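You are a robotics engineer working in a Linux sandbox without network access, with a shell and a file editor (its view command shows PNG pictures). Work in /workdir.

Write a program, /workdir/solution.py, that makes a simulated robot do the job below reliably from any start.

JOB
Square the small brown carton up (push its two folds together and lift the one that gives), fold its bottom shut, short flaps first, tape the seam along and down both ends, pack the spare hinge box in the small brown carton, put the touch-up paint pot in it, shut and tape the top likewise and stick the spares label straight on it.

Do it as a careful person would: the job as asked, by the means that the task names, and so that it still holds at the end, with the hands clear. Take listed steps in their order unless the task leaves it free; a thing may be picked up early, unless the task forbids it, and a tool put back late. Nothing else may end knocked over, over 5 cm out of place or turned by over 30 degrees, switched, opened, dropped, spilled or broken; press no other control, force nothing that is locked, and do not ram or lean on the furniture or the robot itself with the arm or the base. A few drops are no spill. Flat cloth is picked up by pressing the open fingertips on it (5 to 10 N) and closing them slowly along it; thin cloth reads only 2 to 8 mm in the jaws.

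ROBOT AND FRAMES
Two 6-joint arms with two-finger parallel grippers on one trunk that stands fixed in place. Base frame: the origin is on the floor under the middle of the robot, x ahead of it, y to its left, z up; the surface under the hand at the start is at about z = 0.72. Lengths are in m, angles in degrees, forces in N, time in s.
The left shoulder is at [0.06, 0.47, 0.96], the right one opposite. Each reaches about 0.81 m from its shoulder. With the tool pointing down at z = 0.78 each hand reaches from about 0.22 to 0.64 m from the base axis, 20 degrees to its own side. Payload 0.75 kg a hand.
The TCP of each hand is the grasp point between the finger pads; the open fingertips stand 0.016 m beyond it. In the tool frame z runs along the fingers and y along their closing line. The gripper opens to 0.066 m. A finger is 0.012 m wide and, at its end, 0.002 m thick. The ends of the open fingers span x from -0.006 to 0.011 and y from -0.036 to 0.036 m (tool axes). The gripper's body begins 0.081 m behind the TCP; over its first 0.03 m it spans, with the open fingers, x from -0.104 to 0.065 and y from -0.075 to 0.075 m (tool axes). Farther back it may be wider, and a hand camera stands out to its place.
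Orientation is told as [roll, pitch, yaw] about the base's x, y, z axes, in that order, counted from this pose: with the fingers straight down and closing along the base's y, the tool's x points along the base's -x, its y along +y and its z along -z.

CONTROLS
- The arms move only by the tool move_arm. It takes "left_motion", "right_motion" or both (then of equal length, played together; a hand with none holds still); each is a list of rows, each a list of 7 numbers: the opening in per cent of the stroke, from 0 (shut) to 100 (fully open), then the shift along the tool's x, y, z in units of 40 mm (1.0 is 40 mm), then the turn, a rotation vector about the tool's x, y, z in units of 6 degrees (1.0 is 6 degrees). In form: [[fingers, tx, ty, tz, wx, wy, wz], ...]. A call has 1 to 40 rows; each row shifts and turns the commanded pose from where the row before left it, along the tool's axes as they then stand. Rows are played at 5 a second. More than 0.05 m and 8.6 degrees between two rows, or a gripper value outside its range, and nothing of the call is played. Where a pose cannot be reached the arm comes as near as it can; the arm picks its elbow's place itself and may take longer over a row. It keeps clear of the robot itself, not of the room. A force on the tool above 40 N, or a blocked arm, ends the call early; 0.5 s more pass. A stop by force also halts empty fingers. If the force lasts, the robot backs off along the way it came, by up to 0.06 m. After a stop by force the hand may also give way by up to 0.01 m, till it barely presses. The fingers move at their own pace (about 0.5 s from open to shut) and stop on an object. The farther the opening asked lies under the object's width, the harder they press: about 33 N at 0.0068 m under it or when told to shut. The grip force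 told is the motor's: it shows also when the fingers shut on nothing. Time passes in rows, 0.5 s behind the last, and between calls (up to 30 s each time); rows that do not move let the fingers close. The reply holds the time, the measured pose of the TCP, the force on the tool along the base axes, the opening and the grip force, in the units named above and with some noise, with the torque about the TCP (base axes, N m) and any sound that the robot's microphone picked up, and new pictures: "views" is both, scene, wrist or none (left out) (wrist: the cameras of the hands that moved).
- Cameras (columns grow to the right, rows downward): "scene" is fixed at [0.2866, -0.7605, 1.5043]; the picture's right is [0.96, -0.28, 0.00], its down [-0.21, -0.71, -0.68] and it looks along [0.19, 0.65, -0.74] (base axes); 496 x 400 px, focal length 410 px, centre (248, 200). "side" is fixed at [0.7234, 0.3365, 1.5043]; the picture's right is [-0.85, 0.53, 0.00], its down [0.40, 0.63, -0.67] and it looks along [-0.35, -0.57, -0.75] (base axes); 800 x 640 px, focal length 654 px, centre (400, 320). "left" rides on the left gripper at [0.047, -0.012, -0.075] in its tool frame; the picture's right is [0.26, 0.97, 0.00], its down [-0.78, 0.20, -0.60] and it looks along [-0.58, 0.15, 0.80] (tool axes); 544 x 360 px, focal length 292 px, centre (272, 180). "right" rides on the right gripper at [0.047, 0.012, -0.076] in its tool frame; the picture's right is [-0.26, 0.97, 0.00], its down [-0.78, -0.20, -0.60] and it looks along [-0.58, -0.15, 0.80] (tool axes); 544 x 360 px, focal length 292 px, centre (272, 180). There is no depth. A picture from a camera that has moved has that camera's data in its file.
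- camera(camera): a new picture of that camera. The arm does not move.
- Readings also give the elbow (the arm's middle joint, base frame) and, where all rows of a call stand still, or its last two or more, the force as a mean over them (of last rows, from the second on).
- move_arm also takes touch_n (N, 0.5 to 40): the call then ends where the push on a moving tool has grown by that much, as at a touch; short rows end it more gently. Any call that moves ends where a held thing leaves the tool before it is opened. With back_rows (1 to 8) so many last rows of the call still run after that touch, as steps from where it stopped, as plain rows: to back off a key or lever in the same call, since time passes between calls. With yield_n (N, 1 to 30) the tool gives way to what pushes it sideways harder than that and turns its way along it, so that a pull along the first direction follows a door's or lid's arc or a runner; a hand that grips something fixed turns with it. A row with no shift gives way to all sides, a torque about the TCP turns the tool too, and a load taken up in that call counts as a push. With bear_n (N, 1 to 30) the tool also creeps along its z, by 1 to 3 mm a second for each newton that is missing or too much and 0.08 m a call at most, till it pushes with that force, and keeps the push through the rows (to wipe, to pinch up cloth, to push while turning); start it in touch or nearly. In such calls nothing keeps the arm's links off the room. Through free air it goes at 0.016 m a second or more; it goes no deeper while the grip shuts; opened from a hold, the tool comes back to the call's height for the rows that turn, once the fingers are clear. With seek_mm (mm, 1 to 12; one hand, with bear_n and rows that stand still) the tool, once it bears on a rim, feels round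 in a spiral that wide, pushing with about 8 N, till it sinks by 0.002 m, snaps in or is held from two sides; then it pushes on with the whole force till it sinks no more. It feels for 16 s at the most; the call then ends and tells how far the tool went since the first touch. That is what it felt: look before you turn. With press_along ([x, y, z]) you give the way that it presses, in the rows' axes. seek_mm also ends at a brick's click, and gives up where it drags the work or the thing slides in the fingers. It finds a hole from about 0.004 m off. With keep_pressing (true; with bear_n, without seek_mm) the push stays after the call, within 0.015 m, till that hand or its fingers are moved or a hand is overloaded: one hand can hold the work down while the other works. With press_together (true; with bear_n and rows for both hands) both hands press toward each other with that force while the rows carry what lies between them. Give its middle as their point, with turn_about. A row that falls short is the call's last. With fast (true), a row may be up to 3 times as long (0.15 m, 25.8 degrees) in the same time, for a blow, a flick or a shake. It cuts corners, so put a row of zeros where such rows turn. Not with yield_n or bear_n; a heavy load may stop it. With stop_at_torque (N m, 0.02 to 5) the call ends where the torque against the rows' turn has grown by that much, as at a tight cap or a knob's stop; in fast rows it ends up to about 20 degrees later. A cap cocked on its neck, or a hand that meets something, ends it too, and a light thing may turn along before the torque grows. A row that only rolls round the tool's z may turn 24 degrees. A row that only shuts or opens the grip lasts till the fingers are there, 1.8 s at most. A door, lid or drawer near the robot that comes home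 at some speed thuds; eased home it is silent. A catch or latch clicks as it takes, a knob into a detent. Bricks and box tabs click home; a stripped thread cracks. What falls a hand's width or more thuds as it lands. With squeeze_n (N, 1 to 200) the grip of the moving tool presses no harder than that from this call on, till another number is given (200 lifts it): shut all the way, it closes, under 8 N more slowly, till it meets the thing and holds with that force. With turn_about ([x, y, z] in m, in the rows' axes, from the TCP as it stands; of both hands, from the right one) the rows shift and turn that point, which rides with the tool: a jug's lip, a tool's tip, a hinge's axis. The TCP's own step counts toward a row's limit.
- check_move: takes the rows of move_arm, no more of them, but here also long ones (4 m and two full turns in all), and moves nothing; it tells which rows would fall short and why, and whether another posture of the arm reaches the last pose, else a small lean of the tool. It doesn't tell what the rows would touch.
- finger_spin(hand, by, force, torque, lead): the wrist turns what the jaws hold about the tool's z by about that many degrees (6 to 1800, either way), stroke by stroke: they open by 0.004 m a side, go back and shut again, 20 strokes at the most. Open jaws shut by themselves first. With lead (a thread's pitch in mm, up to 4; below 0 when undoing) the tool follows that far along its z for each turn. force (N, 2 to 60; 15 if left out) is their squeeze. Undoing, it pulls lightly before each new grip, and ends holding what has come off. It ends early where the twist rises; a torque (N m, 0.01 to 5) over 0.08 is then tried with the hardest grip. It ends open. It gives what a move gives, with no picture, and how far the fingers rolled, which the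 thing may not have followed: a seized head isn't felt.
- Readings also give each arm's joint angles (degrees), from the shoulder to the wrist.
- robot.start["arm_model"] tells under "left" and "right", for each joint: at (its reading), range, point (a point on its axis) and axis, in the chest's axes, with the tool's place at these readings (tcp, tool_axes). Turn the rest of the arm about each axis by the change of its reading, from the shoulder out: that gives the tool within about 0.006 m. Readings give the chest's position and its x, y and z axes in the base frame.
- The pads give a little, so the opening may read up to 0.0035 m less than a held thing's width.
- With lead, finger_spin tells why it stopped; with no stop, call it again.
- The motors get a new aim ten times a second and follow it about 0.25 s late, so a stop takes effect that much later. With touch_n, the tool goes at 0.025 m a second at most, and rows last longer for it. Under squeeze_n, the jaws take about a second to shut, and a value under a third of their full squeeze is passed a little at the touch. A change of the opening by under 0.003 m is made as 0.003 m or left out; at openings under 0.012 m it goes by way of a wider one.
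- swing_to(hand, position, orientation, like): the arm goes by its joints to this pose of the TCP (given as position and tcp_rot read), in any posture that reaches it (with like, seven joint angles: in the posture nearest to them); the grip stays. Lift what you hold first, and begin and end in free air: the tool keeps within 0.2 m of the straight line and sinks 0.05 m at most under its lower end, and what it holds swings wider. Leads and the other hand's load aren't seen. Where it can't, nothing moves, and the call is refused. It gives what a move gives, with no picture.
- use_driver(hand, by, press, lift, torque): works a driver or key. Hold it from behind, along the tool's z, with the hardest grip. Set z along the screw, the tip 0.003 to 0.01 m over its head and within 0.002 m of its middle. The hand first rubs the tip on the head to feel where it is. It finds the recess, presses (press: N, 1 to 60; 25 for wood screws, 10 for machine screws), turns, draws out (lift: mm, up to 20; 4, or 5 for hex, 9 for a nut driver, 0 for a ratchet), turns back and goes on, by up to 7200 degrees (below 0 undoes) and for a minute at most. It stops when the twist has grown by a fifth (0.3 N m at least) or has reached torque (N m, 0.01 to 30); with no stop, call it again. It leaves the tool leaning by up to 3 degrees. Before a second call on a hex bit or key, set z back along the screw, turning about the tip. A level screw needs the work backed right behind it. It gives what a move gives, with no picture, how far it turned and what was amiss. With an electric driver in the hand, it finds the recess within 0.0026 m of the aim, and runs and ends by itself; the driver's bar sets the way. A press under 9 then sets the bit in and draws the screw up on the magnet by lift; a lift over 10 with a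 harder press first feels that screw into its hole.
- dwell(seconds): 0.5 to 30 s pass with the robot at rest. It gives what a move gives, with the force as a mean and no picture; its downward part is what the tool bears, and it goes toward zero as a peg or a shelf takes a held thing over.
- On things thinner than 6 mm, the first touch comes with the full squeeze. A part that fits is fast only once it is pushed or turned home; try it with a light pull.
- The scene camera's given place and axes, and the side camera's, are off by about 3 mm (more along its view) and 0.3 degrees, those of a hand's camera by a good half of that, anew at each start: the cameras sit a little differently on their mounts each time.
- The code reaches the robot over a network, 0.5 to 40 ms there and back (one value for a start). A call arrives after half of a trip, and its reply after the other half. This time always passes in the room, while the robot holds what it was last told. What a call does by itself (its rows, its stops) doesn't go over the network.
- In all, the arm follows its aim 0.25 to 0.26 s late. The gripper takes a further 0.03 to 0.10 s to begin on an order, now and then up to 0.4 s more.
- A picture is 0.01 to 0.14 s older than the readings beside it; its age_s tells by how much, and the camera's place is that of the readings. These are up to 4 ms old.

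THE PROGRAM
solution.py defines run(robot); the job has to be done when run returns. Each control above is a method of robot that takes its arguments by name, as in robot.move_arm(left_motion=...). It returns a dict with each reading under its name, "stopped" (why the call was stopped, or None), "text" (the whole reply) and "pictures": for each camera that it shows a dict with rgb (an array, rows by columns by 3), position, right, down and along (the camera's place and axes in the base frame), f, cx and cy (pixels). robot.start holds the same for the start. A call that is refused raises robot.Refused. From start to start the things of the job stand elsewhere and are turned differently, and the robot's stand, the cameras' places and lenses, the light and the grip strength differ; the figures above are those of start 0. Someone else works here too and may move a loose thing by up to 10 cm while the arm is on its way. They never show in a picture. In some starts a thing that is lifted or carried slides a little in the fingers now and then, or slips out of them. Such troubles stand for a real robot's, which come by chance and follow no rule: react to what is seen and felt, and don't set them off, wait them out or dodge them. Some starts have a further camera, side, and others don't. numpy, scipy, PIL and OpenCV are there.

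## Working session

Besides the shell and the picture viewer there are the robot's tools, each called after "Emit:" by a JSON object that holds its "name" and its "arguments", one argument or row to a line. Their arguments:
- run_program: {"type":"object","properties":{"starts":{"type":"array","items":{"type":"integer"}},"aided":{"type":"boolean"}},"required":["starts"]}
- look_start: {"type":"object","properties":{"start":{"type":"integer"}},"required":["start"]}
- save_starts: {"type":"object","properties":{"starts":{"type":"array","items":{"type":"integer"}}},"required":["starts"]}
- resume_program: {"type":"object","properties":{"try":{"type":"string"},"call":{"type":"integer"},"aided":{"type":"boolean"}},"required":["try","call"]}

Start 0 reads:
time_s: 0.0
left_position: [0.2873, -0.0053, 0.9428]
left_tcp_rot: [0.9, 0.4, -0.2]
left_wrist_force: [0.0, -0.1, -0.7]
left_torque: [-0.03, -0.01, -0.02]
left_opening: 0.066
left_gripper_force: 0.0
left_joint angles: [64.5, 37.8, 0.0, 55.6, 0.0, 87.6, 64.2]
left_elbow: [0.1602, 0.2622, 1.1599]
right_position: [0.369, -0.3349, 1.0164]
right_tcp_rot: [-0.4, 0.7, 0.1]
right_wrist_force: [-1.5, -0.3, -0.3]
right_torque: [0.01, -0.04, -0.01]
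right_opening: 0.066
right_gripper_force: 0.0
right_joint angles: [23.6, -3.0, 0.0, 101.9, -0.1, 81.9, 23.5]
right_elbow: [0.0999, -0.4519, 1.2631]
chest position: [-0.0, 0.0001, 0.9599]
chest axes: [[1.0, 0.0, 0.0], [0.0, 1.0, 0.0], [0.0, 0.0, 1.0]]
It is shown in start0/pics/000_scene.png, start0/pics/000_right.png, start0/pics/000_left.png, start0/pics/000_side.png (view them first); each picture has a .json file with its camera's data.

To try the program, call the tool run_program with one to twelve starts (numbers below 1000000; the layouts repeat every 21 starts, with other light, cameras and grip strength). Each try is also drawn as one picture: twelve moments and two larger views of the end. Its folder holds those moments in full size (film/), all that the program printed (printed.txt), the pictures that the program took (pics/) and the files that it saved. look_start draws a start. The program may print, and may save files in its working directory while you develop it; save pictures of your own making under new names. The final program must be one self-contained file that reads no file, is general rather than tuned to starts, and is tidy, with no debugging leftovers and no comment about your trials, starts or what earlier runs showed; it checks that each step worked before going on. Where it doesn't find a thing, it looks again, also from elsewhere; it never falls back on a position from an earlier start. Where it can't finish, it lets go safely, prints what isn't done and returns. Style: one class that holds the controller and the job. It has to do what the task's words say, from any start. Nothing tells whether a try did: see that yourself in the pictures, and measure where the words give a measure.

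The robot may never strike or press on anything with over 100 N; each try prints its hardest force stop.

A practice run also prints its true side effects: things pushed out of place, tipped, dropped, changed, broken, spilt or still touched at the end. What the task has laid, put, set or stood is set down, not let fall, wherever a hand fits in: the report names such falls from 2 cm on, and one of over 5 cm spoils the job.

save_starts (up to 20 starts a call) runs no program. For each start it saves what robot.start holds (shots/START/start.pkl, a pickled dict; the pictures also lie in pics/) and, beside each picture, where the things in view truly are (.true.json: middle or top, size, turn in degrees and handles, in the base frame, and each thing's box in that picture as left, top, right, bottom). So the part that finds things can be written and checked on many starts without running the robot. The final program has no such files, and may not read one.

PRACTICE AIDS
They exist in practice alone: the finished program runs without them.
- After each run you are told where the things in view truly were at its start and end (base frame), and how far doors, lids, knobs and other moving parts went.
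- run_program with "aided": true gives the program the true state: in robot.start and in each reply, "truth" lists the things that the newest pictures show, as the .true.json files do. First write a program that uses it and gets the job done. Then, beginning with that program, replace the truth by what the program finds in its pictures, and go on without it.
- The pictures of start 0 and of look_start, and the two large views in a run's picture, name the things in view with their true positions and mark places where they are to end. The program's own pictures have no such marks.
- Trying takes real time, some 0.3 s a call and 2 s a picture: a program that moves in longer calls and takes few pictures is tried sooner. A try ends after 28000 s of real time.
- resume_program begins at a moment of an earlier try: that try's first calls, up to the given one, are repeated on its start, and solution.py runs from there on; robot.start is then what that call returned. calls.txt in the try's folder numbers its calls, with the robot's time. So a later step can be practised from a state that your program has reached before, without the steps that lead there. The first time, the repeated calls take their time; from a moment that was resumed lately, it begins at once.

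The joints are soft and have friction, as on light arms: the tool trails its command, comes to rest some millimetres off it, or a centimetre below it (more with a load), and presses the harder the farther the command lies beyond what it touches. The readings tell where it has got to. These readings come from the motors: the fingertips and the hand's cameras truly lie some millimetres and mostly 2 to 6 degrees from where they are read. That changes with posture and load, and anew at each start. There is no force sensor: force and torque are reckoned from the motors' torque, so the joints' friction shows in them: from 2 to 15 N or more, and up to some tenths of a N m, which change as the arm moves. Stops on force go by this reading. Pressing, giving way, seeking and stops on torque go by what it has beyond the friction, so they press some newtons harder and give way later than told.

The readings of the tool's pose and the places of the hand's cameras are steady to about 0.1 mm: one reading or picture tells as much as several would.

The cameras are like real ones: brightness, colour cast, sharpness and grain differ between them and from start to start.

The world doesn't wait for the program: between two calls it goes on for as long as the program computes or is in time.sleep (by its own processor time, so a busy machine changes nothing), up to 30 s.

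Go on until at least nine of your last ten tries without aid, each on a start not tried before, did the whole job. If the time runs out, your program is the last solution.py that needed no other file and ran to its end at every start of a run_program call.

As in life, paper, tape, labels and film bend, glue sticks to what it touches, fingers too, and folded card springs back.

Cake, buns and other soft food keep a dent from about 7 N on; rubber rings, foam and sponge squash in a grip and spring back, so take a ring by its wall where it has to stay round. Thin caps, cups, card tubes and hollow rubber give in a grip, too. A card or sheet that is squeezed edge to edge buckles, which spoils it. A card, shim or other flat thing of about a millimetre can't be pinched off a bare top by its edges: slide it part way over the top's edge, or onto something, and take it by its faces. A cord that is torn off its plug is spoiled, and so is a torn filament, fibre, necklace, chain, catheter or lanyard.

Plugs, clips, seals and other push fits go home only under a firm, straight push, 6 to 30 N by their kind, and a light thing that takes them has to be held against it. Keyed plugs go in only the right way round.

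```bash
cd /workdir; ls -laR . | head -50; nproc; free -g; python3 -c "import numpy, scipy, cv2, PIL; print(numpy.__version__, scipy.__version__, cv2.__version__, PIL.__version__)"; python3 --version
```

```text
.:
total 16
drwxr-xr-x  4 agent agent 4096 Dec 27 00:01 .
drwxr-xr-x 22 root  root  4096 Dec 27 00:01 ..
drwxr-xr-x  2 agent agent 4096 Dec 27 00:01 pics
drwxr-xr-x  3 agent agent 4096 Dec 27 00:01 start0

./pics:
total 8
drwxr-xr-x 2 agent agent 4096 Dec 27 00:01 .
drwxr-xr-x 4 agent agent 4096 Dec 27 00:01 ..

./start0:
total 12
drwxr-xr-x 3 agent agent 4096 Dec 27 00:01 .
drwxr-xr-x 4 agent agent 4096 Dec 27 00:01 ..
drwxr-xr-x 2 agent agent 4096 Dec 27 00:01 pics

./start0/pics:
total 1508
drwxr-xr-x 2 agent agent   4096 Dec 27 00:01 .
drwxr-xr-x 3 agent agent   4096 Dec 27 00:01 ..
-rw-r--r-- 1 agent agent    199 Jan  1  1970 000_left.json
-rw-r--r-- 1 agent agent 287318 Jan  1  1970 000_left.png
-rw-r--r-- 1 agent agent    199 Jan  1  1970 000_right.json
-rw-r--r-- 1 agent agent 238825 Jan  1  1970 000_right.png
-rw-r--r-- 1 agent agent    199 Jan  1  1970 000_scene.json
-rw-r--r-- 1 agent agent 319913 Jan  1  1970 000_scene.png
-rw-r--r-- 1 agent agent    197 Jan  1  1970 000_side.json
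-rw-r--r-- 1 agent agent 661483 Jan  1  1970 000_side.png
2
               total        used        free      shared  buff/cache   available
Mem:               3           0           3           0           0           3
Swap:              0           0           0
2.3.5 1.16.1 4.12.0 12.3.0
Python 3.13.15
```

View /workdir/start0/pics/000_scene.png

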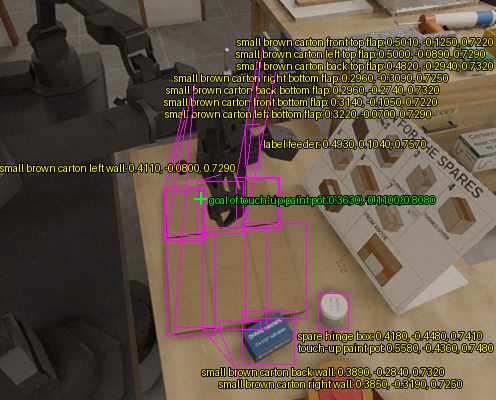

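View /workdir/start0/pics/000_side.png

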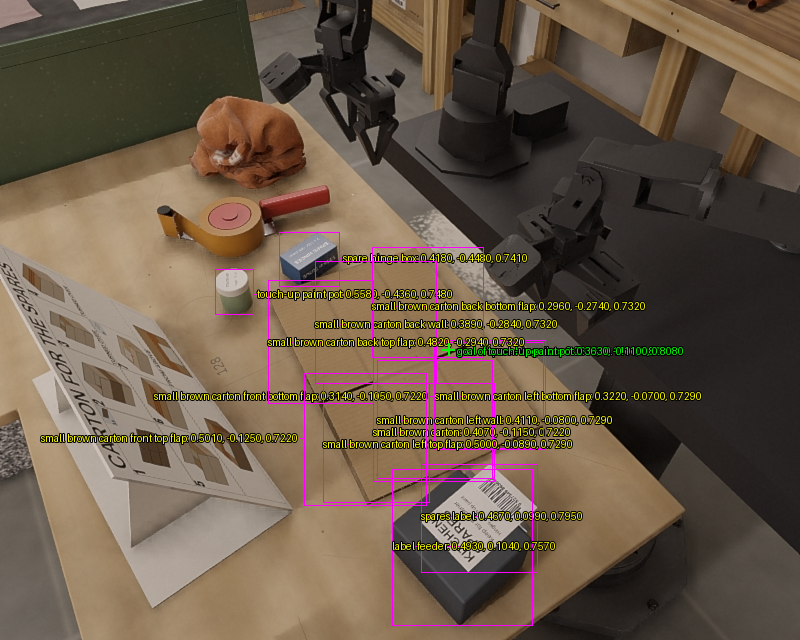

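View /workdir/start0/pics/000_left.png

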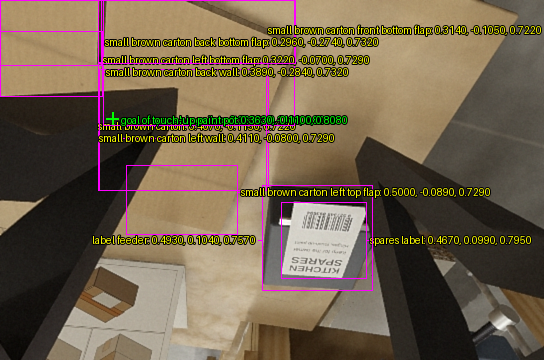

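View /workdir/start0/pics/000_right.png

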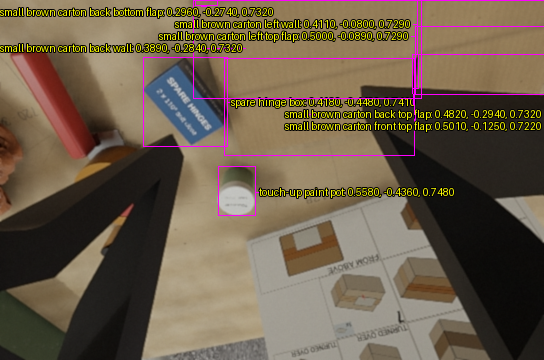

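Emit:
{"name": "save_starts", "arguments": {
  "starts": [0,1,2,3,4,5,6,7,8,9,10,11,12,13,14,15,16,17,18,19]
}}

```text
shots/0: start.pkl, pics/000_scene.true.json, pics/000_right.true.json, pics/000_left.true.json, pics/000_side.true.json
shots/1: start.pkl, pics/000_scene.true.json, pics/000_right.true.json, pics/000_left.true.json, pics/000_side.true.json
shots/2: start.pkl, pics/000_scene.true.json, pics/000_right.true.json, pics/000_left.true.json, pics/000_side.true.json
shots/3: start.pkl, pics/000_scene.true.json, pics/000_right.true.json, pics/000_left.true.json, pics/000_side.true.json
shots/4: start.pkl, pics/000_scene.true.json, pics/000_right.true.json, pics/000_left.true.json, pics/000_side.true.json
shots/5: start.pkl, pics/000_scene.true.json, pics/000_right.true.json, pics/000_left.true.json, pics/000_side.true.json
shots/6: start.pkl, pics/000_scene.true.json, pics/000_right.true.json, pics/000_left.true.json, pics/000_side.true.json
shots/7: start.pkl, pics/000_scene.true.json, pics/000_right.true.json, pics/000_left.true.json, pics/000_side.true.json
shots/8: start.pkl, pics/000_scene.true.json, pics/000_right.true.json, pics/000_left.true.json, pics/000_side.true.json
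shots/9: start.pkl, pics/000_scene.true.json, pics/000_right.true.json, pics/000_left.true.json, pics/000_side.true.json
shots/10: start.pkl, pics/000_scene.true.json, pics/000_right.true.json, pics/000_left.true.json, pics/000_side.true.json
shots/11: start.pkl, pics/000_scene.true.json, pics/000_right.true.json, pics/000_left.true.json, pics/000_side.true.json
shots/12: start.pkl, pics/000_scene.true.json, pics/000_right.true.json, pics/000_left.true.json, pics/000_side.true.json
shots/13: start.pkl, pics/000_scene.true.json, pics/000_right.true.json, pics/000_left.true.json, pics/000_side.true.json
shots/14: start.pkl, pics/000_scene.true.json, pics/000_right.true.json, pics/000_left.true.json, pics/000_side.true.json
shots/15: start.pkl, pics/000_scene.true.json, pics/000_right.true.json, pics/000_left.true.json, pics/000_side.true.json
shots/16: start.pkl, pics/000_scene.true.json, pics/000_right.true.json, pics/000_left.true.json, pics/000_side.true.json
shots/17: start.pkl, pics/000_scene.true.json, pics/000_right.true.json, pics/000_left.true.json, pics/000_side.true.json
shots/18: start.pkl, pics/000_scene.true.json, pics/000_right.true.json, pics/000_left.true.json, pics/000_side.true.json
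shots/19: start.pkl, pics/000_scene.true.json, pics/000_right.true.json, pics/000_left.true.json, pics/000_side.true.json
```

```bash
cd /workdir; cat start0/pics/*.json; ls -R shots | head -40
```

```text
{"position": [0.2409, -0.0188, 1.0185], "right": [-0.2525, 0.9674, 0.0158], "down": [0.7805, 0.1941, 0.5943], "along": [0.5719, 0.1624, -0.8041], "f": 291.5, "cx": 272.0, "cy": 180.0, "age_s": 0.045}{"position": [0.322, -0.3216, 1.0918], "right": [0.2529, 0.9674, -0.0114], "down": [0.7842, -0.1981, 0.588], "along": [0.5666, -0.1577, -0.8087], "f": 291.5, "cx": 272.0, "cy": 180.0, "age_s": 0.044}{"position": [0.2866, -0.7605, 1.5043], "right": [0.9591, -0.2832, 0.0], "down": [-0.2084, -0.7056, -0.6773], "along": [0.1918, 0.6496, -0.7357], "f": 409.9, "cx": 248.0, "cy": 200.0, "age_s": 0.071}{"position": [0.7234, 0.3365, 1.5043], "right": [-0.8476, 0.5306, 0.0], "down": [0.3954, 0.6316, -0.667], "along": [-0.3539, -0.5653, -0.7451], "f": 653.8, "cx": 400.0, "cy": 320.0, "age_s": 0.118}shots:
0
1
10
11
12
13
14
15
16
17
18
19
2
3
4
5
6
7
8
9

shots/0:
pics
start.pkl

shots/0/pics:
000_left.json
000_left.png
000_left.true.json
000_right.json
000_right.png
000_right.true.json
000_scene.json
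000_scene.png
000_scene.true.json
000_side.json
000_side.png
000_side.true.json
```

```bash
cd /workdir; cat shots/0/pics/000_side.true.json | python3 -m json.tool --compact; python3 -c "
import pickle
d=pickle.load(open('shots/0/start.pkl','rb'))
for k,v in d.items():
    if k=='pictures':
        for c,p in v.items(): print(c,{kk:(vv if kk!='rgb' else vv.shape) for kk,vv in p.items()})
    else: print(k,repr(v))
"
```

```text
{"time_s":0.0,"things":[{"name":"small brown carton","centre":[0.407,-0.115,0.722],"size":[0.24,0.101,0.004],"yaw":-96.0,"tilt":0,"foot_top_z":[0.72,0.723],"box":[373,383,494,481]},{"name":"spare hinge box","centre":[0.418,-0.448,0.741],"size":[0.085,0.052,0.042],"yaw":14.0,"tilt":0,"foot_top_z":[0.72,0.762],"box":[279,232,339,286]},{"name":"small brown carton inside","top":[0.363,-0.11,0.808],"size":[0.228,0.158],"yaw":-96.0},{"name":"touch-up paint pot","centre":[0.558,-0.436,0.748],"size":[0.051,0.051,0.056],"yaw":-112.0,"tilt":0,"foot_top_z":[0.72,0.776],"box":[215,269,253,314]},{"name":"spares label","centre":[0.467,0.099,0.795],"size":[0.076,0.114,0.0],"yaw":-81.0,"tilt":0,"foot_top_z":[0.794,0.796],"box":[421,464,537,572]},{"name":"small brown carton left bottom flap","centre":[0.322,-0.07,0.729],"handles":[[0.284,-0.094,0.73]],"moves":"turns","axis":[-0.11,-0.99,0.03],"pivot":[0.365,-0.075,0.729],"now":0.0,"shut_open":[90.0,0.0],"box":[435,342,543,448]},{"name":"small brown carton front bottom flap","centre":[0.314,-0.105,0.722],"handles":[[0.284,-0.062,0.722]],"moves":"turns","axis":[0.11,0.99,0.0],"pivot":[0.357,-0.109,0.722],"now":0.0,"shut_open":[90.0,0.0],"box":[434,340,545,449]},{"name":"small brown carton left wall","centre":[0.411,-0.08,0.729],"moves":"turns","axis":[-0.99,0.11,0.0],"pivot":[0.402,-0.164,0.73],"now":2.0,"shut_open":[90.0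,0.0],"box":[377,360,492,478]},{"name":"small brown carton back wall","centre":[0.389,-0.284,0.732],"moves":"turns","axis":[-0.99,0.11,0.0],"pivot":[0.376,-0.403,0.73],"now":178.0,"shut_open":[90.0,0.0],"box":[315,261,436,383]},{"name":"small brown carton right wall","centre":[0.385,-0.319,0.725],"moves":"turns","axis":[-0.99,0.11,0.0],"pivot":[0.395,-0.234,0.723],"now":2.0,"shut_open":[90.0,0.0]},{"name":"small brown carton back bottom flap","centre":[0.296,-0.274,0.732],"handles":[[0.257,-0.309,0.732]],"moves":"turns","axis":[-0.11,-0.99,0.0],"pivot":[0.339,-0.278,0.732],"now":0.0,"shut_open":[90.0,0.0],"box":[372,247,483,357]},{"name":"small brown carton right bottom flap","centre":[0.296,-0.309,0.725],"handles":[[0.264,-0.278,0.724]],"moves":"turns","axis":[0.11,0.99,-0.03],"pivot":[0.339,-0.314,0.725],"now":-0.0,"shut_open":[90.0,0.0]},{"name":"label feeder","centre":[0.493,0.104,0.757],"size":[0.12,0.118,0.075],"yaw":-81.0,"tilt":0,"foot_top_z":[0.72,0.795],"box":[392,469,532,625]},{"name":"small brown carton back top flap","centre":[0.482,-0.294,0.732],"handles":[[0.517,-0.297,0.732]],"moves":"turns","axis":[0.11,0.99,0.0],"pivot":[0.44,-0.289,0.732],"now":0.0,"shut_open":[90.0,0.0],"box":[268,280,373,403]},{"name":"small brown carton left top flap","centre":[0.5,-0.089,0.729],"handles":[[0.535,-0.093,0.729]],"moves":"turns","axis":[0.11,0.99,-0.03],"pivot":[0.458,-0.085,0.729],"now":0.0,"shut_open":[90.0,0.0],"box":[323,383,429,502]},{"name":"small brown carton front top flap","centre":[0.501,-0.125,0.722],"handles":[[0.535,-0.128,0.722]],"moves":"turns","axis":[-0.11,-0.99,0.0],"pivot":[0.458,-0.12,0.722],"now":0.0,"shut_open":[90.0,0.0],"box":[304,373,426,505]}]}
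stopped None
text 'time_s: 0.0\nleft_position: [0.2873, -0.0053, 0.9428]\nleft_tcp_rot: [0.9, 0.4, -0.2]\nleft_wrist_force: [0.0, -0.1, -0.7]\nleft_torque: [-0.03, -0.01, -0.02]\nleft_opening: 0.066\nleft_gripper_force: 0.0\nleft_joint angles: [64.5, 37.8, 0.0, 55.6, 0.0, 87.6, 64.2]\nleft_elbow: [0.1602, 0.2622, 1.1599]\nright_position: [0.369, -0.3349, 1.0164]\nright_tcp_rot: [-0.4, 0.7, 0.1]\nright_wrist_force: [-1.5, -0.3, -0.3]\nright_torque: [0.01, -0.04, -0.01]\nright_opening: 0.066\nright_gripper_force: 0.0\nright_joint angles: [23.6, -3.0, 0.0, 101.9, -0.1, 81.9, 23.5]\nright_elbow: [0.0999, -0.4519, 1.2631]\nchest position: [-0.0, 0.0001, 0.9599]\nchest axes: [[1.0, 0.0, 0.0], [0.0, 1.0, 0.0], [0.0, 0.0, 1.0]]'
time_s 0.0
left_position [0.2873, -0.0053, 0.9428]
left_tcp_rot [0.9, 0.4, -0.2]
left_wrist_force [0.0, -0.1, -0.7]
left_torque [-0.03, -0.01, -0.02]
left_opening 0.066
left_gripper_force 0.0
left_joint angles [64.5, 37.8, 0.0, 55.6, 0.0, 87.6, 64.2]
left_elbow [0.1602, 0.2622, 1.1599]
right_position [0.369, -0.3349, 1.0164]
right_tcp_rot [-0.4, 0.7, 0.1]
right_wrist_force [-1.5, -0.3, -0.3]
right_torque [0.01, -0.04, -0.01]
right_opening 0.066
right_gripper_force 0.0
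right_joint angles [23.6, -3.0, 0.0, 101.9, -0.1, 81.9, 23.5]
right_elbow [0.0999, -0.4519, 1.2631]
chest position [-0.0, 0.0001, 0.9599]
chest axes [[1.0, 0.0, 0.0], [0.0, 1.0, 0.0], [0.0, 0.0, 1.0]]
scene {'position': array([ 0.2866, -0.7605,  1.5043]), 'right': array([ 0.9591, -0.2832,  0.    ]), 'down': array([-0.2084, -0.7056, -0.6773]), 'along': array([ 0.1918,  0.6496, -0.7357]), 'f': 409.9, 'cx': 248.0, 'cy': 200.0, 'age_s': 0.071, 'rgb': (400, 496, 3)}
right {'position': array([ 0.322 , -0.3216,  1.0918]), 'right': array([ 0.2529,  0.9674, -0.0114]), 'down': array([ 0.7842, -0.1981,  0.588 ]), 'along': array([ 0.5666, -0.1577, -0.8087]), 'f': 291.5, 'cx': 272.0, 'cy': 180.0, 'age_s': 0.044, 'rgb': (360, 544, 3)}
left {'position': array([ 0.2409, -0.0188,  1.0185]), 'right': array([-0.2525,  0.9674,  0.0158]), 'down': array([0.7805, 0.1941, 0.5943]), 'along': array([ 0.5719,  0.1624, -0.8041]), 'f': 291.5, 'cx': 272.0, 'cy': 180.0, 'age_s': 0.045, 'rgb': (360, 544, 3)}
side {'position': array([0.7234, 0.3365, 1.5043]), 'right': array([-0.8476,  0.5306,  0.    ]), 'down': array([ 0.3954,  0.6316, -0.667 ]), 'along': array([-0.3539, -0.5653, -0.7451]), 'f': 653.8, 'cx': 400.0, 'cy': 320.0, 'age_s': 0.118, 'rgb': (640, 800, 3)}
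arm_model {'left': {'at': [64.46, 37.81, 0.0, 55.61, -0.03, 87.59, 64.17], 'range': [[-175.0, 175.0], [-104.0, 70.0], [0.0, 0.0], [2.0, 178.0], [-175.0, 175.0], [-105.0, 126.0], [-175.0, 175.0]], 'point': [[0.06, 0.47, -0.048], [0.06, 0.47, 0.0], [0.06, 0.47, 0.0], [0.1596, 0.2616, 0.2005], [0.2457, 0.0815, 0.1885], [0.2887, -0.0086, 0.1826], [0.288, -0.0069, 0.0779]], 'axis': [[0.0, 0.0, -1.0], [0.9023, 0.4312, 0.0], [0.0, 0.0, 0.0], [0.9023, 0.4312, 0.0], [-0.4304, 0.9006, 0.0597], [0.9023, 0.4312, 0.0006], [0.0071, -0.0162, 0.9998]], 'slides': [False, False, False, False, False, False, False], 'tcp': [0.2874, -0.0054, -0.0171], 'tool_axes': [[-1.0, 0.0042, 0.0064], [0.0043, 0.9999, 0.0162], [-0.0063, 0.0162, -0.9998]]}, 'right': {'at': [23.65, -2.99, 0.0, 101.94, -0.05, 81.93, 23.46], 'range': [[-175.0, 175.0], [-104.0, 70.0], [0.0, 0.0], [2.0, 178.0], [-175.0, 175.0], [-105.0, 126.0], [-175.0, 175.0]], 'point': [[0.06, -0.47, -0.048], [0.06, -0.47, 0.0], [0.06, -0.47, 0.0], [0.1001, -0.4524, 0.3027], [0.2811, -0.3732, 0.2716], [0.3716, -0.3336, 0.256], [0.3702, -0.3343, 0.1513]], 'axis': [[0.0, 0.0, 1.0], [-0.4011, 0.916, 0.0], [0.0, 0.0, 0.0], [-0.4011, 0.916, 0.0], [0.9049, 0.3962, -0.1555], [-0.4012, 0.916, -0.0009], [-0.0136, -0.007, -0.9999]], 'slides': [False, False, False, False, False, False, False], 'tcp': [0.369, -0.3349, 0.0563], 'tool_axes': [[-0.9999, -0.0026, 0.0128], [-0.0027, 1.0, -0.0069], [-0.0128, -0.007, -0.9999]]}}
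```

View /workdir/shots/0/pics/000_side.png

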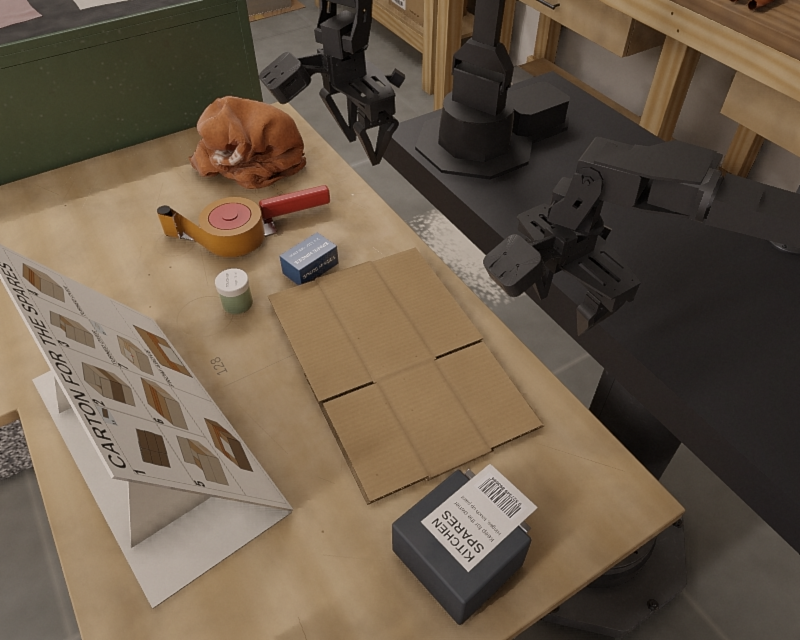

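View /workdir/shots/0/pics/000_scene.png

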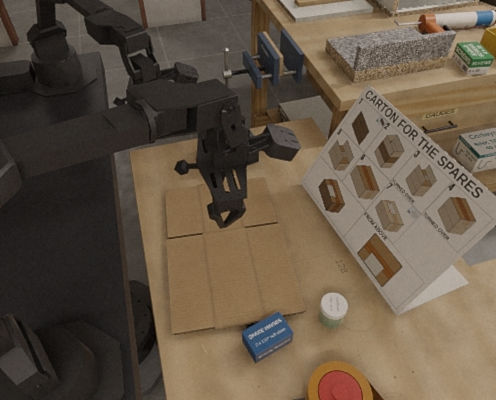

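```bash
cd /workdir; mkdir -p tmp; cat > tools_montage.py <<'E'
import sys, cv2, numpy as np
def montage(paths, out, cols=4, w=None, labels=None):
    ims=[cv2.imread(p) if isinstance(p,str) else p for p in paths]
    if w is None: w=ims[0].shape[1]
    h=int(ims[0].shape[0]*w/ims[0].shape[1])
    rows=(len(ims)+cols-1)//cols
    M=np.zeros((rows*h,cols*w,3),np.uint8)
    for i,im in enumerate(ims):
        if im is None: continue
        s=min(w/im.shape[1],h/im.shape[0])
        r=cv2.resize(im,(int(im.shape[1]*s),int(im.shape[0]*s)),interpolation=cv2.INTER_AREA if s<1 else cv2.INTER_CUBIC)
        lab=labels[i] if labels else (paths[i][-28:] if isinstance(paths[i],str) else str(i))
        cv2.putText(r,lab,(4,14),cv2.FONT_HERSHEY_SIMPLEX,0.45,(0,255,255),1)
        y,x=(i//cols)*h,(i%cols)*w
        M[y:y+r.shape[0],x:x+r.shape[1]]=r
    cv2.imwrite(out,M)
if __name__=='__main__':
    montage(sys.argv[4:],sys.argv[1],int(sys.argv[2]),int(sys.argv[3]))
E
python3 tools_montage.py tmp/m1.png 4 496 $(for i in 0 1 2 3 4 5 6 7 8 9 10 11; do echo shots/$i/pics/000_scene.png; done)
python3 tools_montage.py tmp/m2.png 4 496 $(for i in 12 13 14 15 16 17 18 19; do echo shots/$i/pics/000_scene.png; done)
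python3 - <<'E'
import json,pickle,glob
for i in range(20):
    T={}
    for f in glob.glob(f'/workdir/shots/{i}/pics/*.true.json'):
        for t in json.load(open(f))['things']: T[t['name']]=t
    d=pickle.load(open(f'/workdir/shots/{i}/start.pkl','rb'))
    print(i, 'L',d['left_position'],'R',d['right_position'],'chest',d['chest position'], d['arm_model']['left']['point'][1])
    for k,t in T.items():
        if 'flap' in k or 'wall' in k: continue
        print('    ',k,t.get('centre',t.get('top')),t['size'],t['yaw'],t.get('foot_top_z'))
E
```

```text
0 L [0.2873, -0.0053, 0.9428] R [0.369, -0.3349, 1.0164] chest [-0.0, 0.0001, 0.9599] [0.06, 0.47, 0.0]
     small brown carton [0.407, -0.115, 0.722] [0.24, 0.101, 0.004] -96.0 [0.72, 0.723]
     spare hinge box [0.418, -0.448, 0.741] [0.085, 0.052, 0.042] 14.0 [0.72, 0.762]
     small brown carton inside [0.363, -0.11, 0.808] [0.228, 0.158] -96.0 None
     touch-up paint pot [0.558, -0.436, 0.748] [0.051, 0.051, 0.056] -112.0 [0.72, 0.776]
     spares label [0.467, 0.099, 0.795] [0.076, 0.114, 0.0] -81.0 [0.794, 0.796]
     label feeder [0.493, 0.104, 0.757] [0.12, 0.118, 0.075] -81.0 [0.72, 0.795]
1 L [0.3495, 0.044, 1.0012] R [0.4269, -0.2631, 0.9821] chest [0.0001, -0.0001, 0.9599] [0.06, 0.47, 0.0]
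     spare hinge box [0.399, -0.408, 0.741] [0.085, 0.052, 0.042] -171.0 [0.72, 0.762]
     small brown carton inside [0.358, 0.013, 0.808] [0.228, 0.158] -100.0 None
     touch-up paint pot [0.533, -0.387, 0.748] [0.051, 0.051, 0.056] -106.0 [0.72, 0.776]
     spares label [0.528, 0.165, 0.795] [0.076, 0.114, 0.0] -92.0 [0.794, 0.796]
     carton leaflet [0.689, -0.128, 0.853] [0.42, 0.193, 0.265] -88.0 [0.72, 0.985]
     label feeder [0.554, 0.165, 0.757] [0.12, 0.118, 0.075] -92.0 [0.72, 0.795]
     red tape gun [0.428, -0.551, 0.749] [0.307, 0.125, 0.058] 9.0 [0.72, 0.778]
2 L [0.288, 0.0109, 1.0604] R [0.3913, -0.3917, 1.0478] chest [0.0001, 0.0002, 0.9601] [0.06, 0.47, 0.0]
     small brown carton [0.425, -0.112, 0.722] [0.24, 0.101, 0.004] -84.0 [0.72, 0.723]
     spare hinge box [0.476, -0.432, 0.741] [0.085, 0.052, 0.042] 1.0 [0.72, 0.762]
     small brown carton inside [0.38, -0.116, 0.808] [0.228, 0.158] -84.0 None
     touch-up paint pot [0.567, -0.426, 0.748] [0.051, 0.051, 0.056] -100.0 [0.72, 0.776]
     spares label [0.535, 0.168, 0.795] [0.076, 0.114, 0.0] -101.0 [0.794, 0.796]
     red tape gun [0.573, -0.568, 0.749] [0.307, 0.125, 0.058] 1.0 [0.72, 0.778]
     label feeder [0.56, 0.163, 0.757] [0.12, 0.118, 0.075] -101.0 [0.72, 0.795]
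3 L [0.3497, 0.0409, 1.0158] R [0.4519, -0.357, 0.992] chest [0.0002, -0.0, 0.96] [0.06, 0.47, 0.0]
     spare hinge box [0.443, -0.416, 0.741] [0.085, 0.052, 0.042] -30.0 [0.72, 0.762]
     small brown carton inside [0.423, -0.069, 0.808] [0.228, 0.158] -88.0 None
     touch-up paint pot [0.592, -0.429, 0.748] [0.051, 0.051, 0.056] -98.0 [0.72, 0.776]
     spares label [0.524, 0.15, 0.795] [0.076, 0.114, 0.0] -95.0 [0.794, 0.796]
     red tape gun [0.434, -0.54, 0.749] [0.307, 0.125, 0.058] 1.0 [0.72, 0.778]
     label feeder [0.55, 0.148, 0.757] [0.12, 0.118, 0.075] -95.0 [0.72, 0.795]
4 L [0.3471, 0.0565, 0.9805] R [0.3698, -0.2907, 0.9858] chest [0.0, 0.0001, 0.9599] [0.06, 0.47, 0.0]
     small brown carton [0.385, -0.038, 0.722] [0.24, 0.101, 0.004] -92.0 [0.72, 0.723]
     spare hinge box [0.443, -0.416, 0.741] [0.085, 0.052, 0.042] 110.0 [0.72, 0.762]
     small brown carton inside [0.34, -0.036, 0.808] [0.228, 0.158] -92.0 None
     touch-up paint pot [0.538, -0.431, 0.748] [0.051, 0.051, 0.056] -97.0 [0.72, 0.776]
     spares label [0.533, 0.148, 0.795] [0.076, 0.114, 0.0] -72.0 [0.794, 0.796]
     label feeder [0.558, 0.156, 0.757] [0.12, 0.118, 0.075] -72.0 [0.72, 0.795]
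     red tape gun [0.445, -0.571, 0.749] [0.307, 0.125, 0.058] 3.0 [0.72, 0.778]
     carton leaflet [0.739, -0.175, 0.853] [0.42, 0.193, 0.265] -106.0 [0.72, 0.985]
5 L [0.3441, 0.0742, 0.9773] R [0.3312, -0.2983, 1.0189] chest [-0.0001, -0.0002, 0.9599] [0.06, 0.47, 0.0]
     small brown carton [0.46, -0.055, 0.722] [0.24, 0.101, 0.004] -90.0 [0.72, 0.723]
     spare hinge box [0.439, -0.411, 0.741] [0.085, 0.052, 0.042] 108.0 [0.72, 0.762]
     small brown carton inside [0.415, -0.055, 0.808] [0.228, 0.158] -90.0 None
     touch-up paint pot [0.59, -0.41, 0.748] [0.051, 0.051, 0.056] -90.0 [0.72, 0.776]
     spares label [0.544, 0.16, 0.795] [0.076, 0.114, 0.0] -90.0 [0.794, 0.796]
     label feeder [0.57, 0.16, 0.757] [0.12, 0.118, 0.075] -90.0 [0.72, 0.795]
     red tape gun [0.471, -0.537, 0.749] [0.307, 0.125, 0.058] 0.0 [0.72, 0.778]
6 L [0.3463, 0.0628, 1.0073] R [0.3503, -0.2272, 1.0671] chest [-0.0, 0.0001, 0.9601] [0.06, 0.47, 0.0]
     small brown carton [0.452, -0.046, 0.722] [0.24, 0.101, 0.004] -85.0 [0.72, 0.723]
     spare hinge box [0.46, -0.405, 0.741] [0.085, 0.052, 0.042] -77.0 [0.72, 0.762]
     small brown carton inside [0.407, -0.05, 0.808] [0.228, 0.158] -85.0 None
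     touch-up paint pot [0.595, -0.399, 0.748] [0.051, 0.051, 0.056] -89.0 [0.72, 0.776]
     spares label [0.578, 0.16, 0.795] [0.076, 0.114, 0.0] -94.0 [0.794, 0.796]
     label feeder [0.604, 0.158, 0.757] [0.12, 0.118, 0.075] -94.0 [0.72, 0.795]
7 L [0.3502, 0.0384, 0.9928] R [0.3728, -0.3785, 1.0079] chest [0.0, -0.0001, 0.9599] [0.06, 0.47, 0.0]
     small brown carton [0.362, -0.089, 0.722] [0.24, 0.101, 0.004] -76.0 [0.72, 0.723]
     spare hinge box [0.392, -0.448, 0.741] [0.085, 0.052, 0.042] 49.0 [0.72, 0.762]
     small brown carton inside [0.319, -0.1, 0.808] [0.228, 0.158] -76.0 None
     touch-up paint pot [0.536, -0.436, 0.748] [0.051, 0.051, 0.056] -85.0 [0.72, 0.776]
     spares label [0.521, 0.103, 0.795] [0.076, 0.114, 0.0] -86.0 [0.794, 0.796]
     label feeder [0.547, 0.105, 0.757] [0.12, 0.118, 0.075] -86.0 [0.72, 0.795]
     red tape gun [0.44, -0.59, 0.749] [0.307, 0.125, 0.058] 1.0 [0.72, 0.778]
8 L [0.35, 0.0394, 1.0311] R [0.4164, -0.2993, 0.991] chest [0.0001, -0.0, 0.96] [0.06, 0.47, 0.0]
     small brown carton [0.46, -0.055, 0.722] [0.24, 0.101, 0.004] -90.0 [0.72, 0.723]
     spare hinge box [0.426, -0.416, 0.741] [0.085, 0.052, 0.042] 162.0 [0.72, 0.762]
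     small brown carton inside [0.415, -0.055, 0.808] [0.228, 0.158] -90.0 None
     touch-up paint pot [0.59, -0.41, 0.748] [0.051, 0.051, 0.056] -90.0 [0.72, 0.776]
     spares label [0.544, 0.16, 0.795] [0.076, 0.114, 0.0] -90.0 [0.794, 0.796]
     red tape gun [0.471, -0.537, 0.749] [0.307, 0.125, 0.058] 0.0 [0.72, 0.778]
9 L [0.3517, 0.0215, 1.0141] R [0.3682, -0.2564, 1.0246] chest [-0.0, -0.0, 0.9599] [0.06, 0.47, 0.0]
     small brown carton [0.439, -0.066, 0.722] [0.24, 0.101, 0.004] -78.0 [0.72, 0.723]
     spare hinge box [0.505, -0.4, 0.741] [0.085, 0.052, 0.042] 66.0 [0.72, 0.762]
     small brown carton inside [0.396, -0.076, 0.808] [0.228, 0.158] -78.0 None
     touch-up paint pot [0.596, -0.422, 0.748] [0.051, 0.051, 0.056] -95.0 [0.72, 0.776]
     spares label [0.545, 0.156, 0.795] [0.076, 0.114, 0.0] -77.0 [0.794, 0.796]
10 L [0.2857, 0.0389, 1.0449] R [0.469, -0.3011, 0.9863] chest [0.0001, 0.0, 0.9602] [0.06, 0.47, 0.0]
     small brown carton [0.42, -0.015, 0.722] [0.24, 0.101, 0.004] -85.0 [0.72, 0.723]
     spare hinge box [0.453, -0.429, 0.741] [0.085, 0.052, 0.042] -104.0 [0.72, 0.762]
     small brown carton inside [0.375, -0.019, 0.808] [0.228, 0.158] -85.0 None
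     touch-up paint pot [0.56, -0.414, 0.748] [0.051, 0.051, 0.056] -125.0 [0.72, 0.776]
     spares label [0.587, 0.168, 0.795] [0.076, 0.114, 0.0] -119.0 [0.794, 0.796]
     red tape gun [0.434, -0.557, 0.749] [0.307, 0.125, 0.058] -1.0 [0.72, 0.778]
     carton leaflet [0.799, -0.185, 0.853] [0.42, 0.193, 0.265] -92.0 [0.72, 0.985]
11 L [0.2869, -0.0095, 0.9423] R [0.376, -0.3953, 0.9901] chest [-0.0001, -0.0003, 0.9602] [0.06, 0.47, 0.0]
     small brown carton [0.448, -0.113, 0.722] [0.24, 0.101, 0.004] -83.0 [0.72, 0.723]
     spare hinge box [0.4, -0.456, 0.741] [0.085, 0.052, 0.042] -5.0 [0.72, 0.762]
     small brown carton inside [0.404, -0.118, 0.808] [0.228, 0.158] -83.0 None
     touch-up paint pot [0.512, -0.449, 0.748] [0.051, 0.051, 0.056] -113.0 [0.72, 0.776]
     spares label [0.528, 0.122, 0.795] [0.076, 0.114, 0.0] -101.0 [0.794, 0.796]
     label feeder [0.554, 0.117, 0.757] [0.12, 0.118, 0.075] -101.0 [0.72, 0.795]
     red tape gun [0.471, -0.62, 0.749] [0.307, 0.125, 0.058] -4.0 [0.72, 0.778]
     carton leaflet [0.71, -0.291, 0.853] [0.42, 0.193, 0.265] -81.0 [0.72, 0.985]
12 L [0.2867, -0.0105, 0.9893] R [0.332, -0.3362, 1.0447] chest [-0.0001, 0.0001, 0.96] [0.06, 0.47, 0.0]
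     small brown carton [0.41, -0.105, 0.722] [0.24, 0.101, 0.004] -90.0 [0.72, 0.723]
     spare hinge box [0.433, -0.463, 0.741] [0.085, 0.052, 0.042] -132.0 [0.72, 0.762]
     small brown carton inside [0.365, -0.105, 0.808] [0.228, 0.158] -90.0 None
     touch-up paint pot [0.54, -0.46, 0.748] [0.051, 0.051, 0.056] -90.0 [0.72, 0.776]
     spares label [0.494, 0.11, 0.795] [0.076, 0.114, 0.0] -90.0 [0.794, 0.796]
     label feeder [0.52, 0.11, 0.757] [0.12, 0.118, 0.075] -90.0 [0.72, 0.795]
13 L [0.3469, 0.0629, 1.0356] R [0.4471, -0.3006, 0.972] chest [0.0001, -0.0001, 0.9599] [0.06, 0.47, 0.0]
     spare hinge box [0.497, -0.391, 0.741] [0.085, 0.052, 0.042] 3.0 [0.72, 0.762]
     small brown carton inside [0.37, -0.044, 0.808] [0.228, 0.158] -83.0 None
     touch-up paint pot [0.593, -0.397, 0.748] [0.051, 0.051, 0.056] -92.0 [0.72, 0.776]
     spares label [0.573, 0.148, 0.795] [0.076, 0.114, 0.0] -103.0 [0.794, 0.796]
     red tape gun [0.464, -0.519, 0.749] [0.307, 0.125, 0.058] -2.0 [0.72, 0.778]
     carton leaflet [0.757, -0.201, 0.853] [0.42, 0.193, 0.265] -96.0 [0.72, 0.985]
     label feeder [0.598, 0.142, 0.757] [0.12, 0.118, 0.075] -103.0 [0.72, 0.795]
14 L [0.2871, -0.0147, 0.9426] R [0.338, -0.3208, 1.0068] chest [0.0001, 0.0, 0.9601] [0.06, 0.47, 0.0]
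     small brown carton [0.41, -0.105, 0.722] [0.24, 0.101, 0.004] -90.0 [0.72, 0.723]
     spare hinge box [0.418, -0.447, 0.741] [0.085, 0.052, 0.042] 26.0 [0.72, 0.762]
     small brown carton inside [0.365, -0.105, 0.808] [0.228, 0.158] -90.0 None
     touch-up paint pot [0.54, -0.46, 0.748] [0.051, 0.051, 0.056] -90.0 [0.72, 0.776]
     spares label [0.494, 0.11, 0.795] [0.076, 0.114, 0.0] -90.0 [0.794, 0.796]
     label feeder [0.52, 0.11, 0.757] [0.12, 0.118, 0.075] -90.0 [0.72, 0.795]
15 L [0.3517, 0.0107, 0.9936] R [0.3944, -0.3758, 1.0463] chest [0.0001, 0.0001, 0.9599] [0.06, 0.47, 0.0]
     small brown carton [0.417, -0.101, 0.722] [0.24, 0.101, 0.004] -82.0 [0.72, 0.723]
     spare hinge box [0.427, -0.437, 0.741] [0.085, 0.052, 0.042] -19.0 [0.72, 0.762]
     small brown carton inside [0.373, -0.107, 0.808] [0.228, 0.158] -82.0 None
     touch-up paint pot [0.597, -0.444, 0.748] [0.051, 0.051, 0.056] -98.0 [0.72, 0.776]
     spares label [0.539, 0.149, 0.795] [0.076, 0.114, 0.0] -75.0 [0.794, 0.796]
     label feeder [0.564, 0.156, 0.757] [0.12, 0.118, 0.075] -75.0 [0.72, 0.795]
     red tape gun [0.485, -0.564, 0.749] [0.307, 0.125, 0.058] 2.0 [0.72, 0.778]
16 L [0.2878, 0.01, 1.0408] R [0.3828, -0.45, 1.0601] chest [-0.0, 0.0001, 0.9599] [0.06, 0.47, 0.0]
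     small brown carton [0.391, -0.12, 0.722] [0.24, 0.101, 0.004] -98.0 [0.72, 0.723]
     spare hinge box [0.395, -0.442, 0.741] [0.085, 0.052, 0.042] -10.0 [0.72, 0.762]
     small brown carton inside [0.347, -0.114, 0.808] [0.228, 0.158] -98.0 None
     touch-up paint pot [0.55, -0.453, 0.748] [0.051, 0.051, 0.056] -82.0 [0.72, 0.776]
     spares label [0.497, 0.126, 0.795] [0.076, 0.114, 0.0] -90.0 [0.794, 0.796]
     red tape gun [0.46, -0.583, 0.749] [0.307, 0.125, 0.058] -8.0 [0.72, 0.778]
     label feeder [0.523, 0.126, 0.757] [0.12, 0.118, 0.075] -90.0 [0.72, 0.795]
17 L [0.3433, 0.082, 1.0374] R [0.4676, -0.3087, 0.9856] chest [-0.0001, 0.0, 0.96] [0.06, 0.47, 0.0]
     small brown carton [0.46, -0.055, 0.722] [0.24, 0.101, 0.004] -90.0 [0.72, 0.723]
     spare hinge box [0.455, -0.417, 0.741] [0.085, 0.052, 0.042] -151.0 [0.72, 0.762]
     small brown carton inside [0.415, -0.055, 0.808] [0.228, 0.158] -90.0 None
     touch-up paint pot [0.59, -0.41, 0.748] [0.051, 0.051, 0.056] -90.0 [0.72, 0.776]
     spares label [0.544, 0.16, 0.795] [0.076, 0.114, 0.0] -90.0 [0.794, 0.796]
     red tape gun [0.471, -0.537, 0.749] [0.307, 0.125, 0.058] 0.0 [0.72, 0.778]
     carton leaflet [0.77, -0.19, 0.853] [0.42, 0.193, 0.265] -90.0 [0.72, 0.985]
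18 L [0.2866, -0.0216, 0.9919] R [0.3577, -0.3758, 1.0725] chest [0.0002, 0.0, 0.96] [0.06, 0.47, 0.0]
     spare hinge box [0.42, -0.46, 0.741] [0.085, 0.052, 0.042] 0.0 [0.72, 0.762]
     small brown carton inside [0.365, -0.105, 0.808] [0.228, 0.158] -90.0 None
     touch-up paint pot [0.54, -0.46, 0.748] [0.051, 0.051, 0.056] -90.0 [0.72, 0.776]
     spares label [0.494, 0.11, 0.795] [0.076, 0.114, 0.0] -90.0 [0.794, 0.796]
     label feeder [0.52, 0.11, 0.757] [0.12, 0.118, 0.075] -90.0 [0.72, 0.795]
19 L [0.3518, 0.0131, 0.9807] R [0.371, -0.3466, 1.0559] chest [0.0, -0.0001, 0.9601] [0.06, 0.47, 0.0]
     spare hinge box [0.42, -0.46, 0.741] [0.085, 0.052, 0.042] 0.0 [0.72, 0.762]
     small brown carton inside [0.365, -0.105, 0.808] [0.228, 0.158] -90.0 None
     touch-up paint pot [0.54, -0.46, 0.748] [0.051, 0.051, 0.056] -90.0 [0.72, 0.776]
     spares label [0.494, 0.11, 0.795] [0.076, 0.114, 0.0] -90.0 [0.794, 0.796]
     label feeder [0.52, 0.11, 0.757] [0.12, 0.118, 0.075] -90.0 [0.72, 0.795]
```

View /workdir/tmp/m1.png

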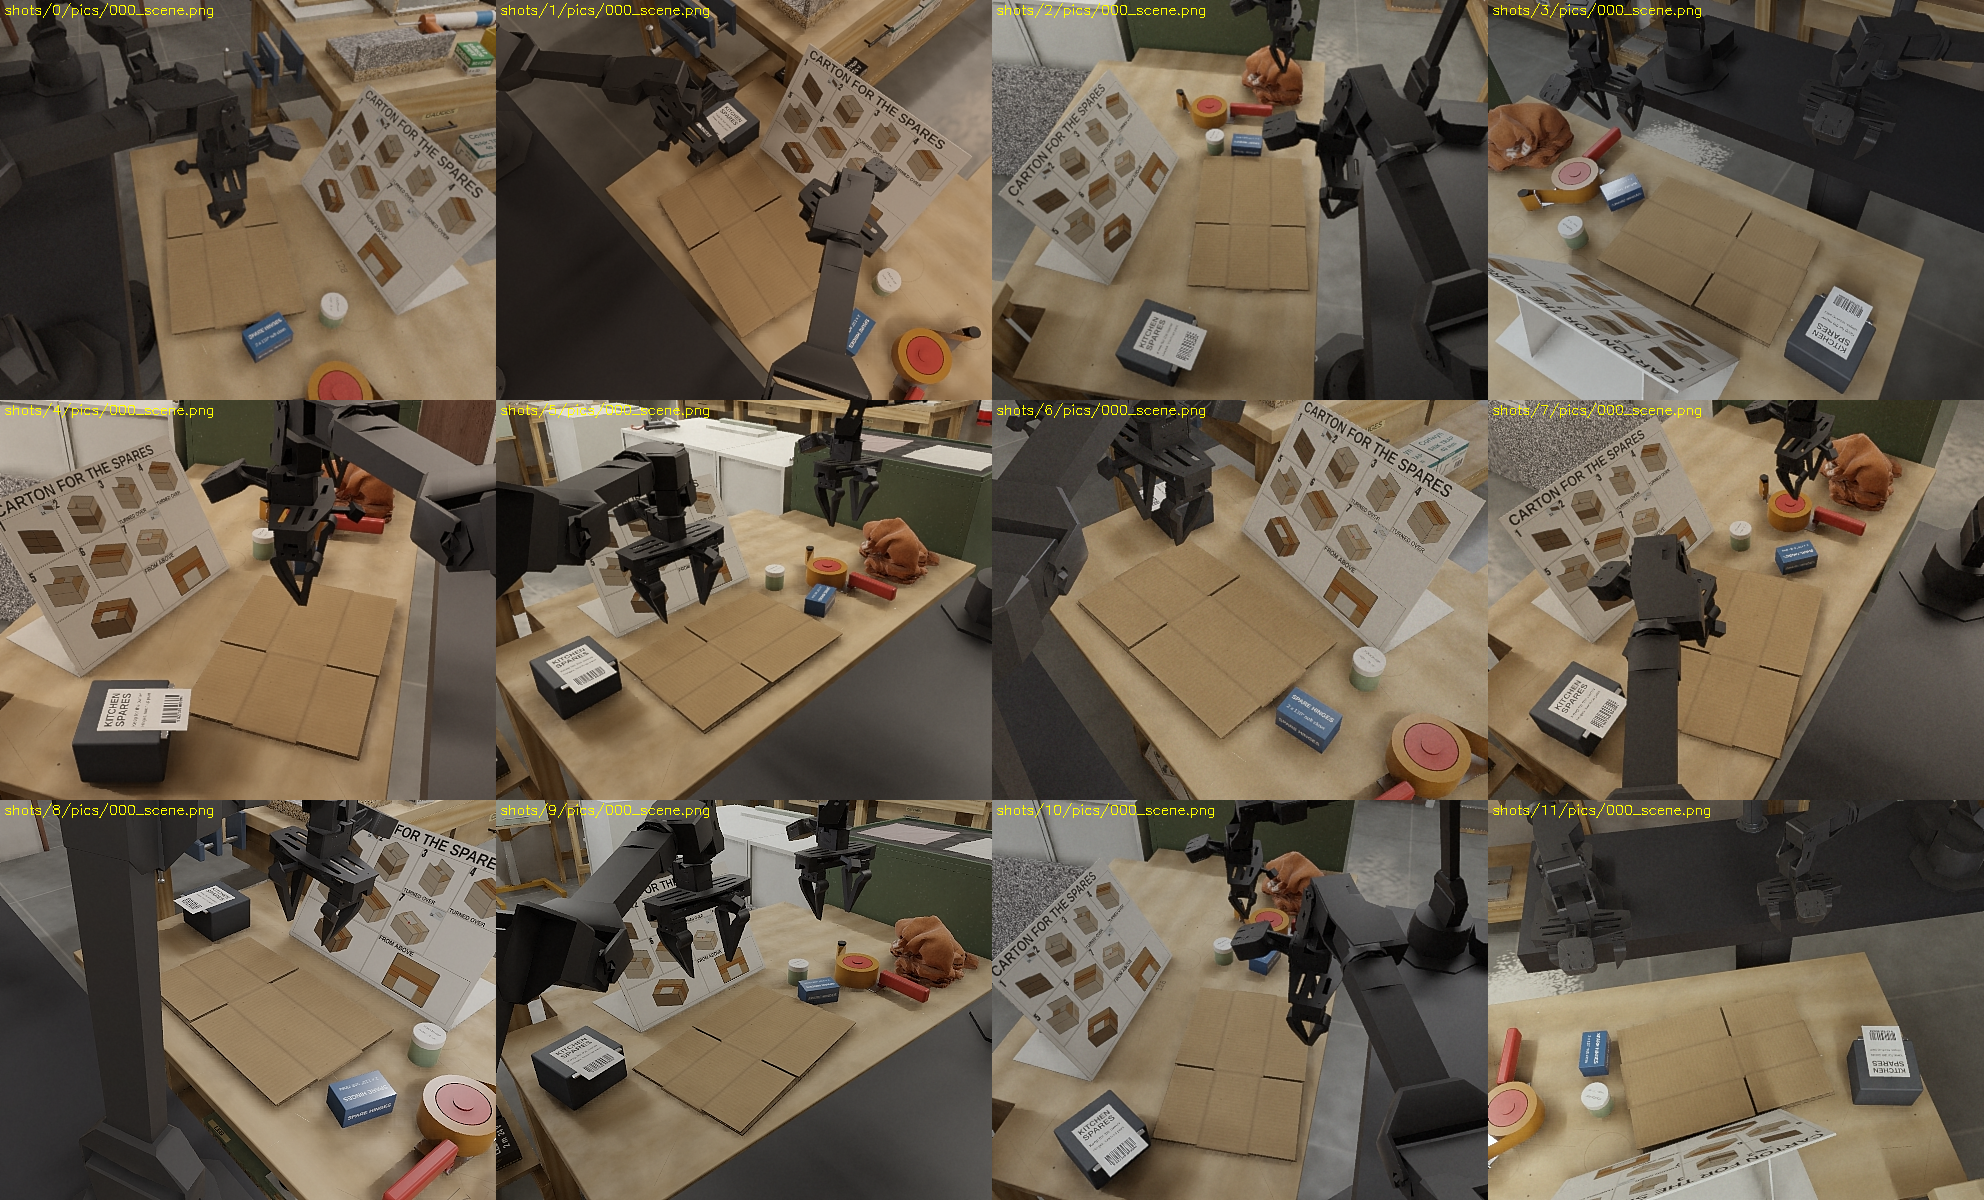

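```bash
cd /workdir; ls shots/*/pics/*side.png | wc -l; python3 tools_montage.py tmp/m3.png 3 660 $(for i in 1 2 3 4 5 6 7 8 9; do echo shots/$i/pics/000_side.png; done)
```

```text
20
```

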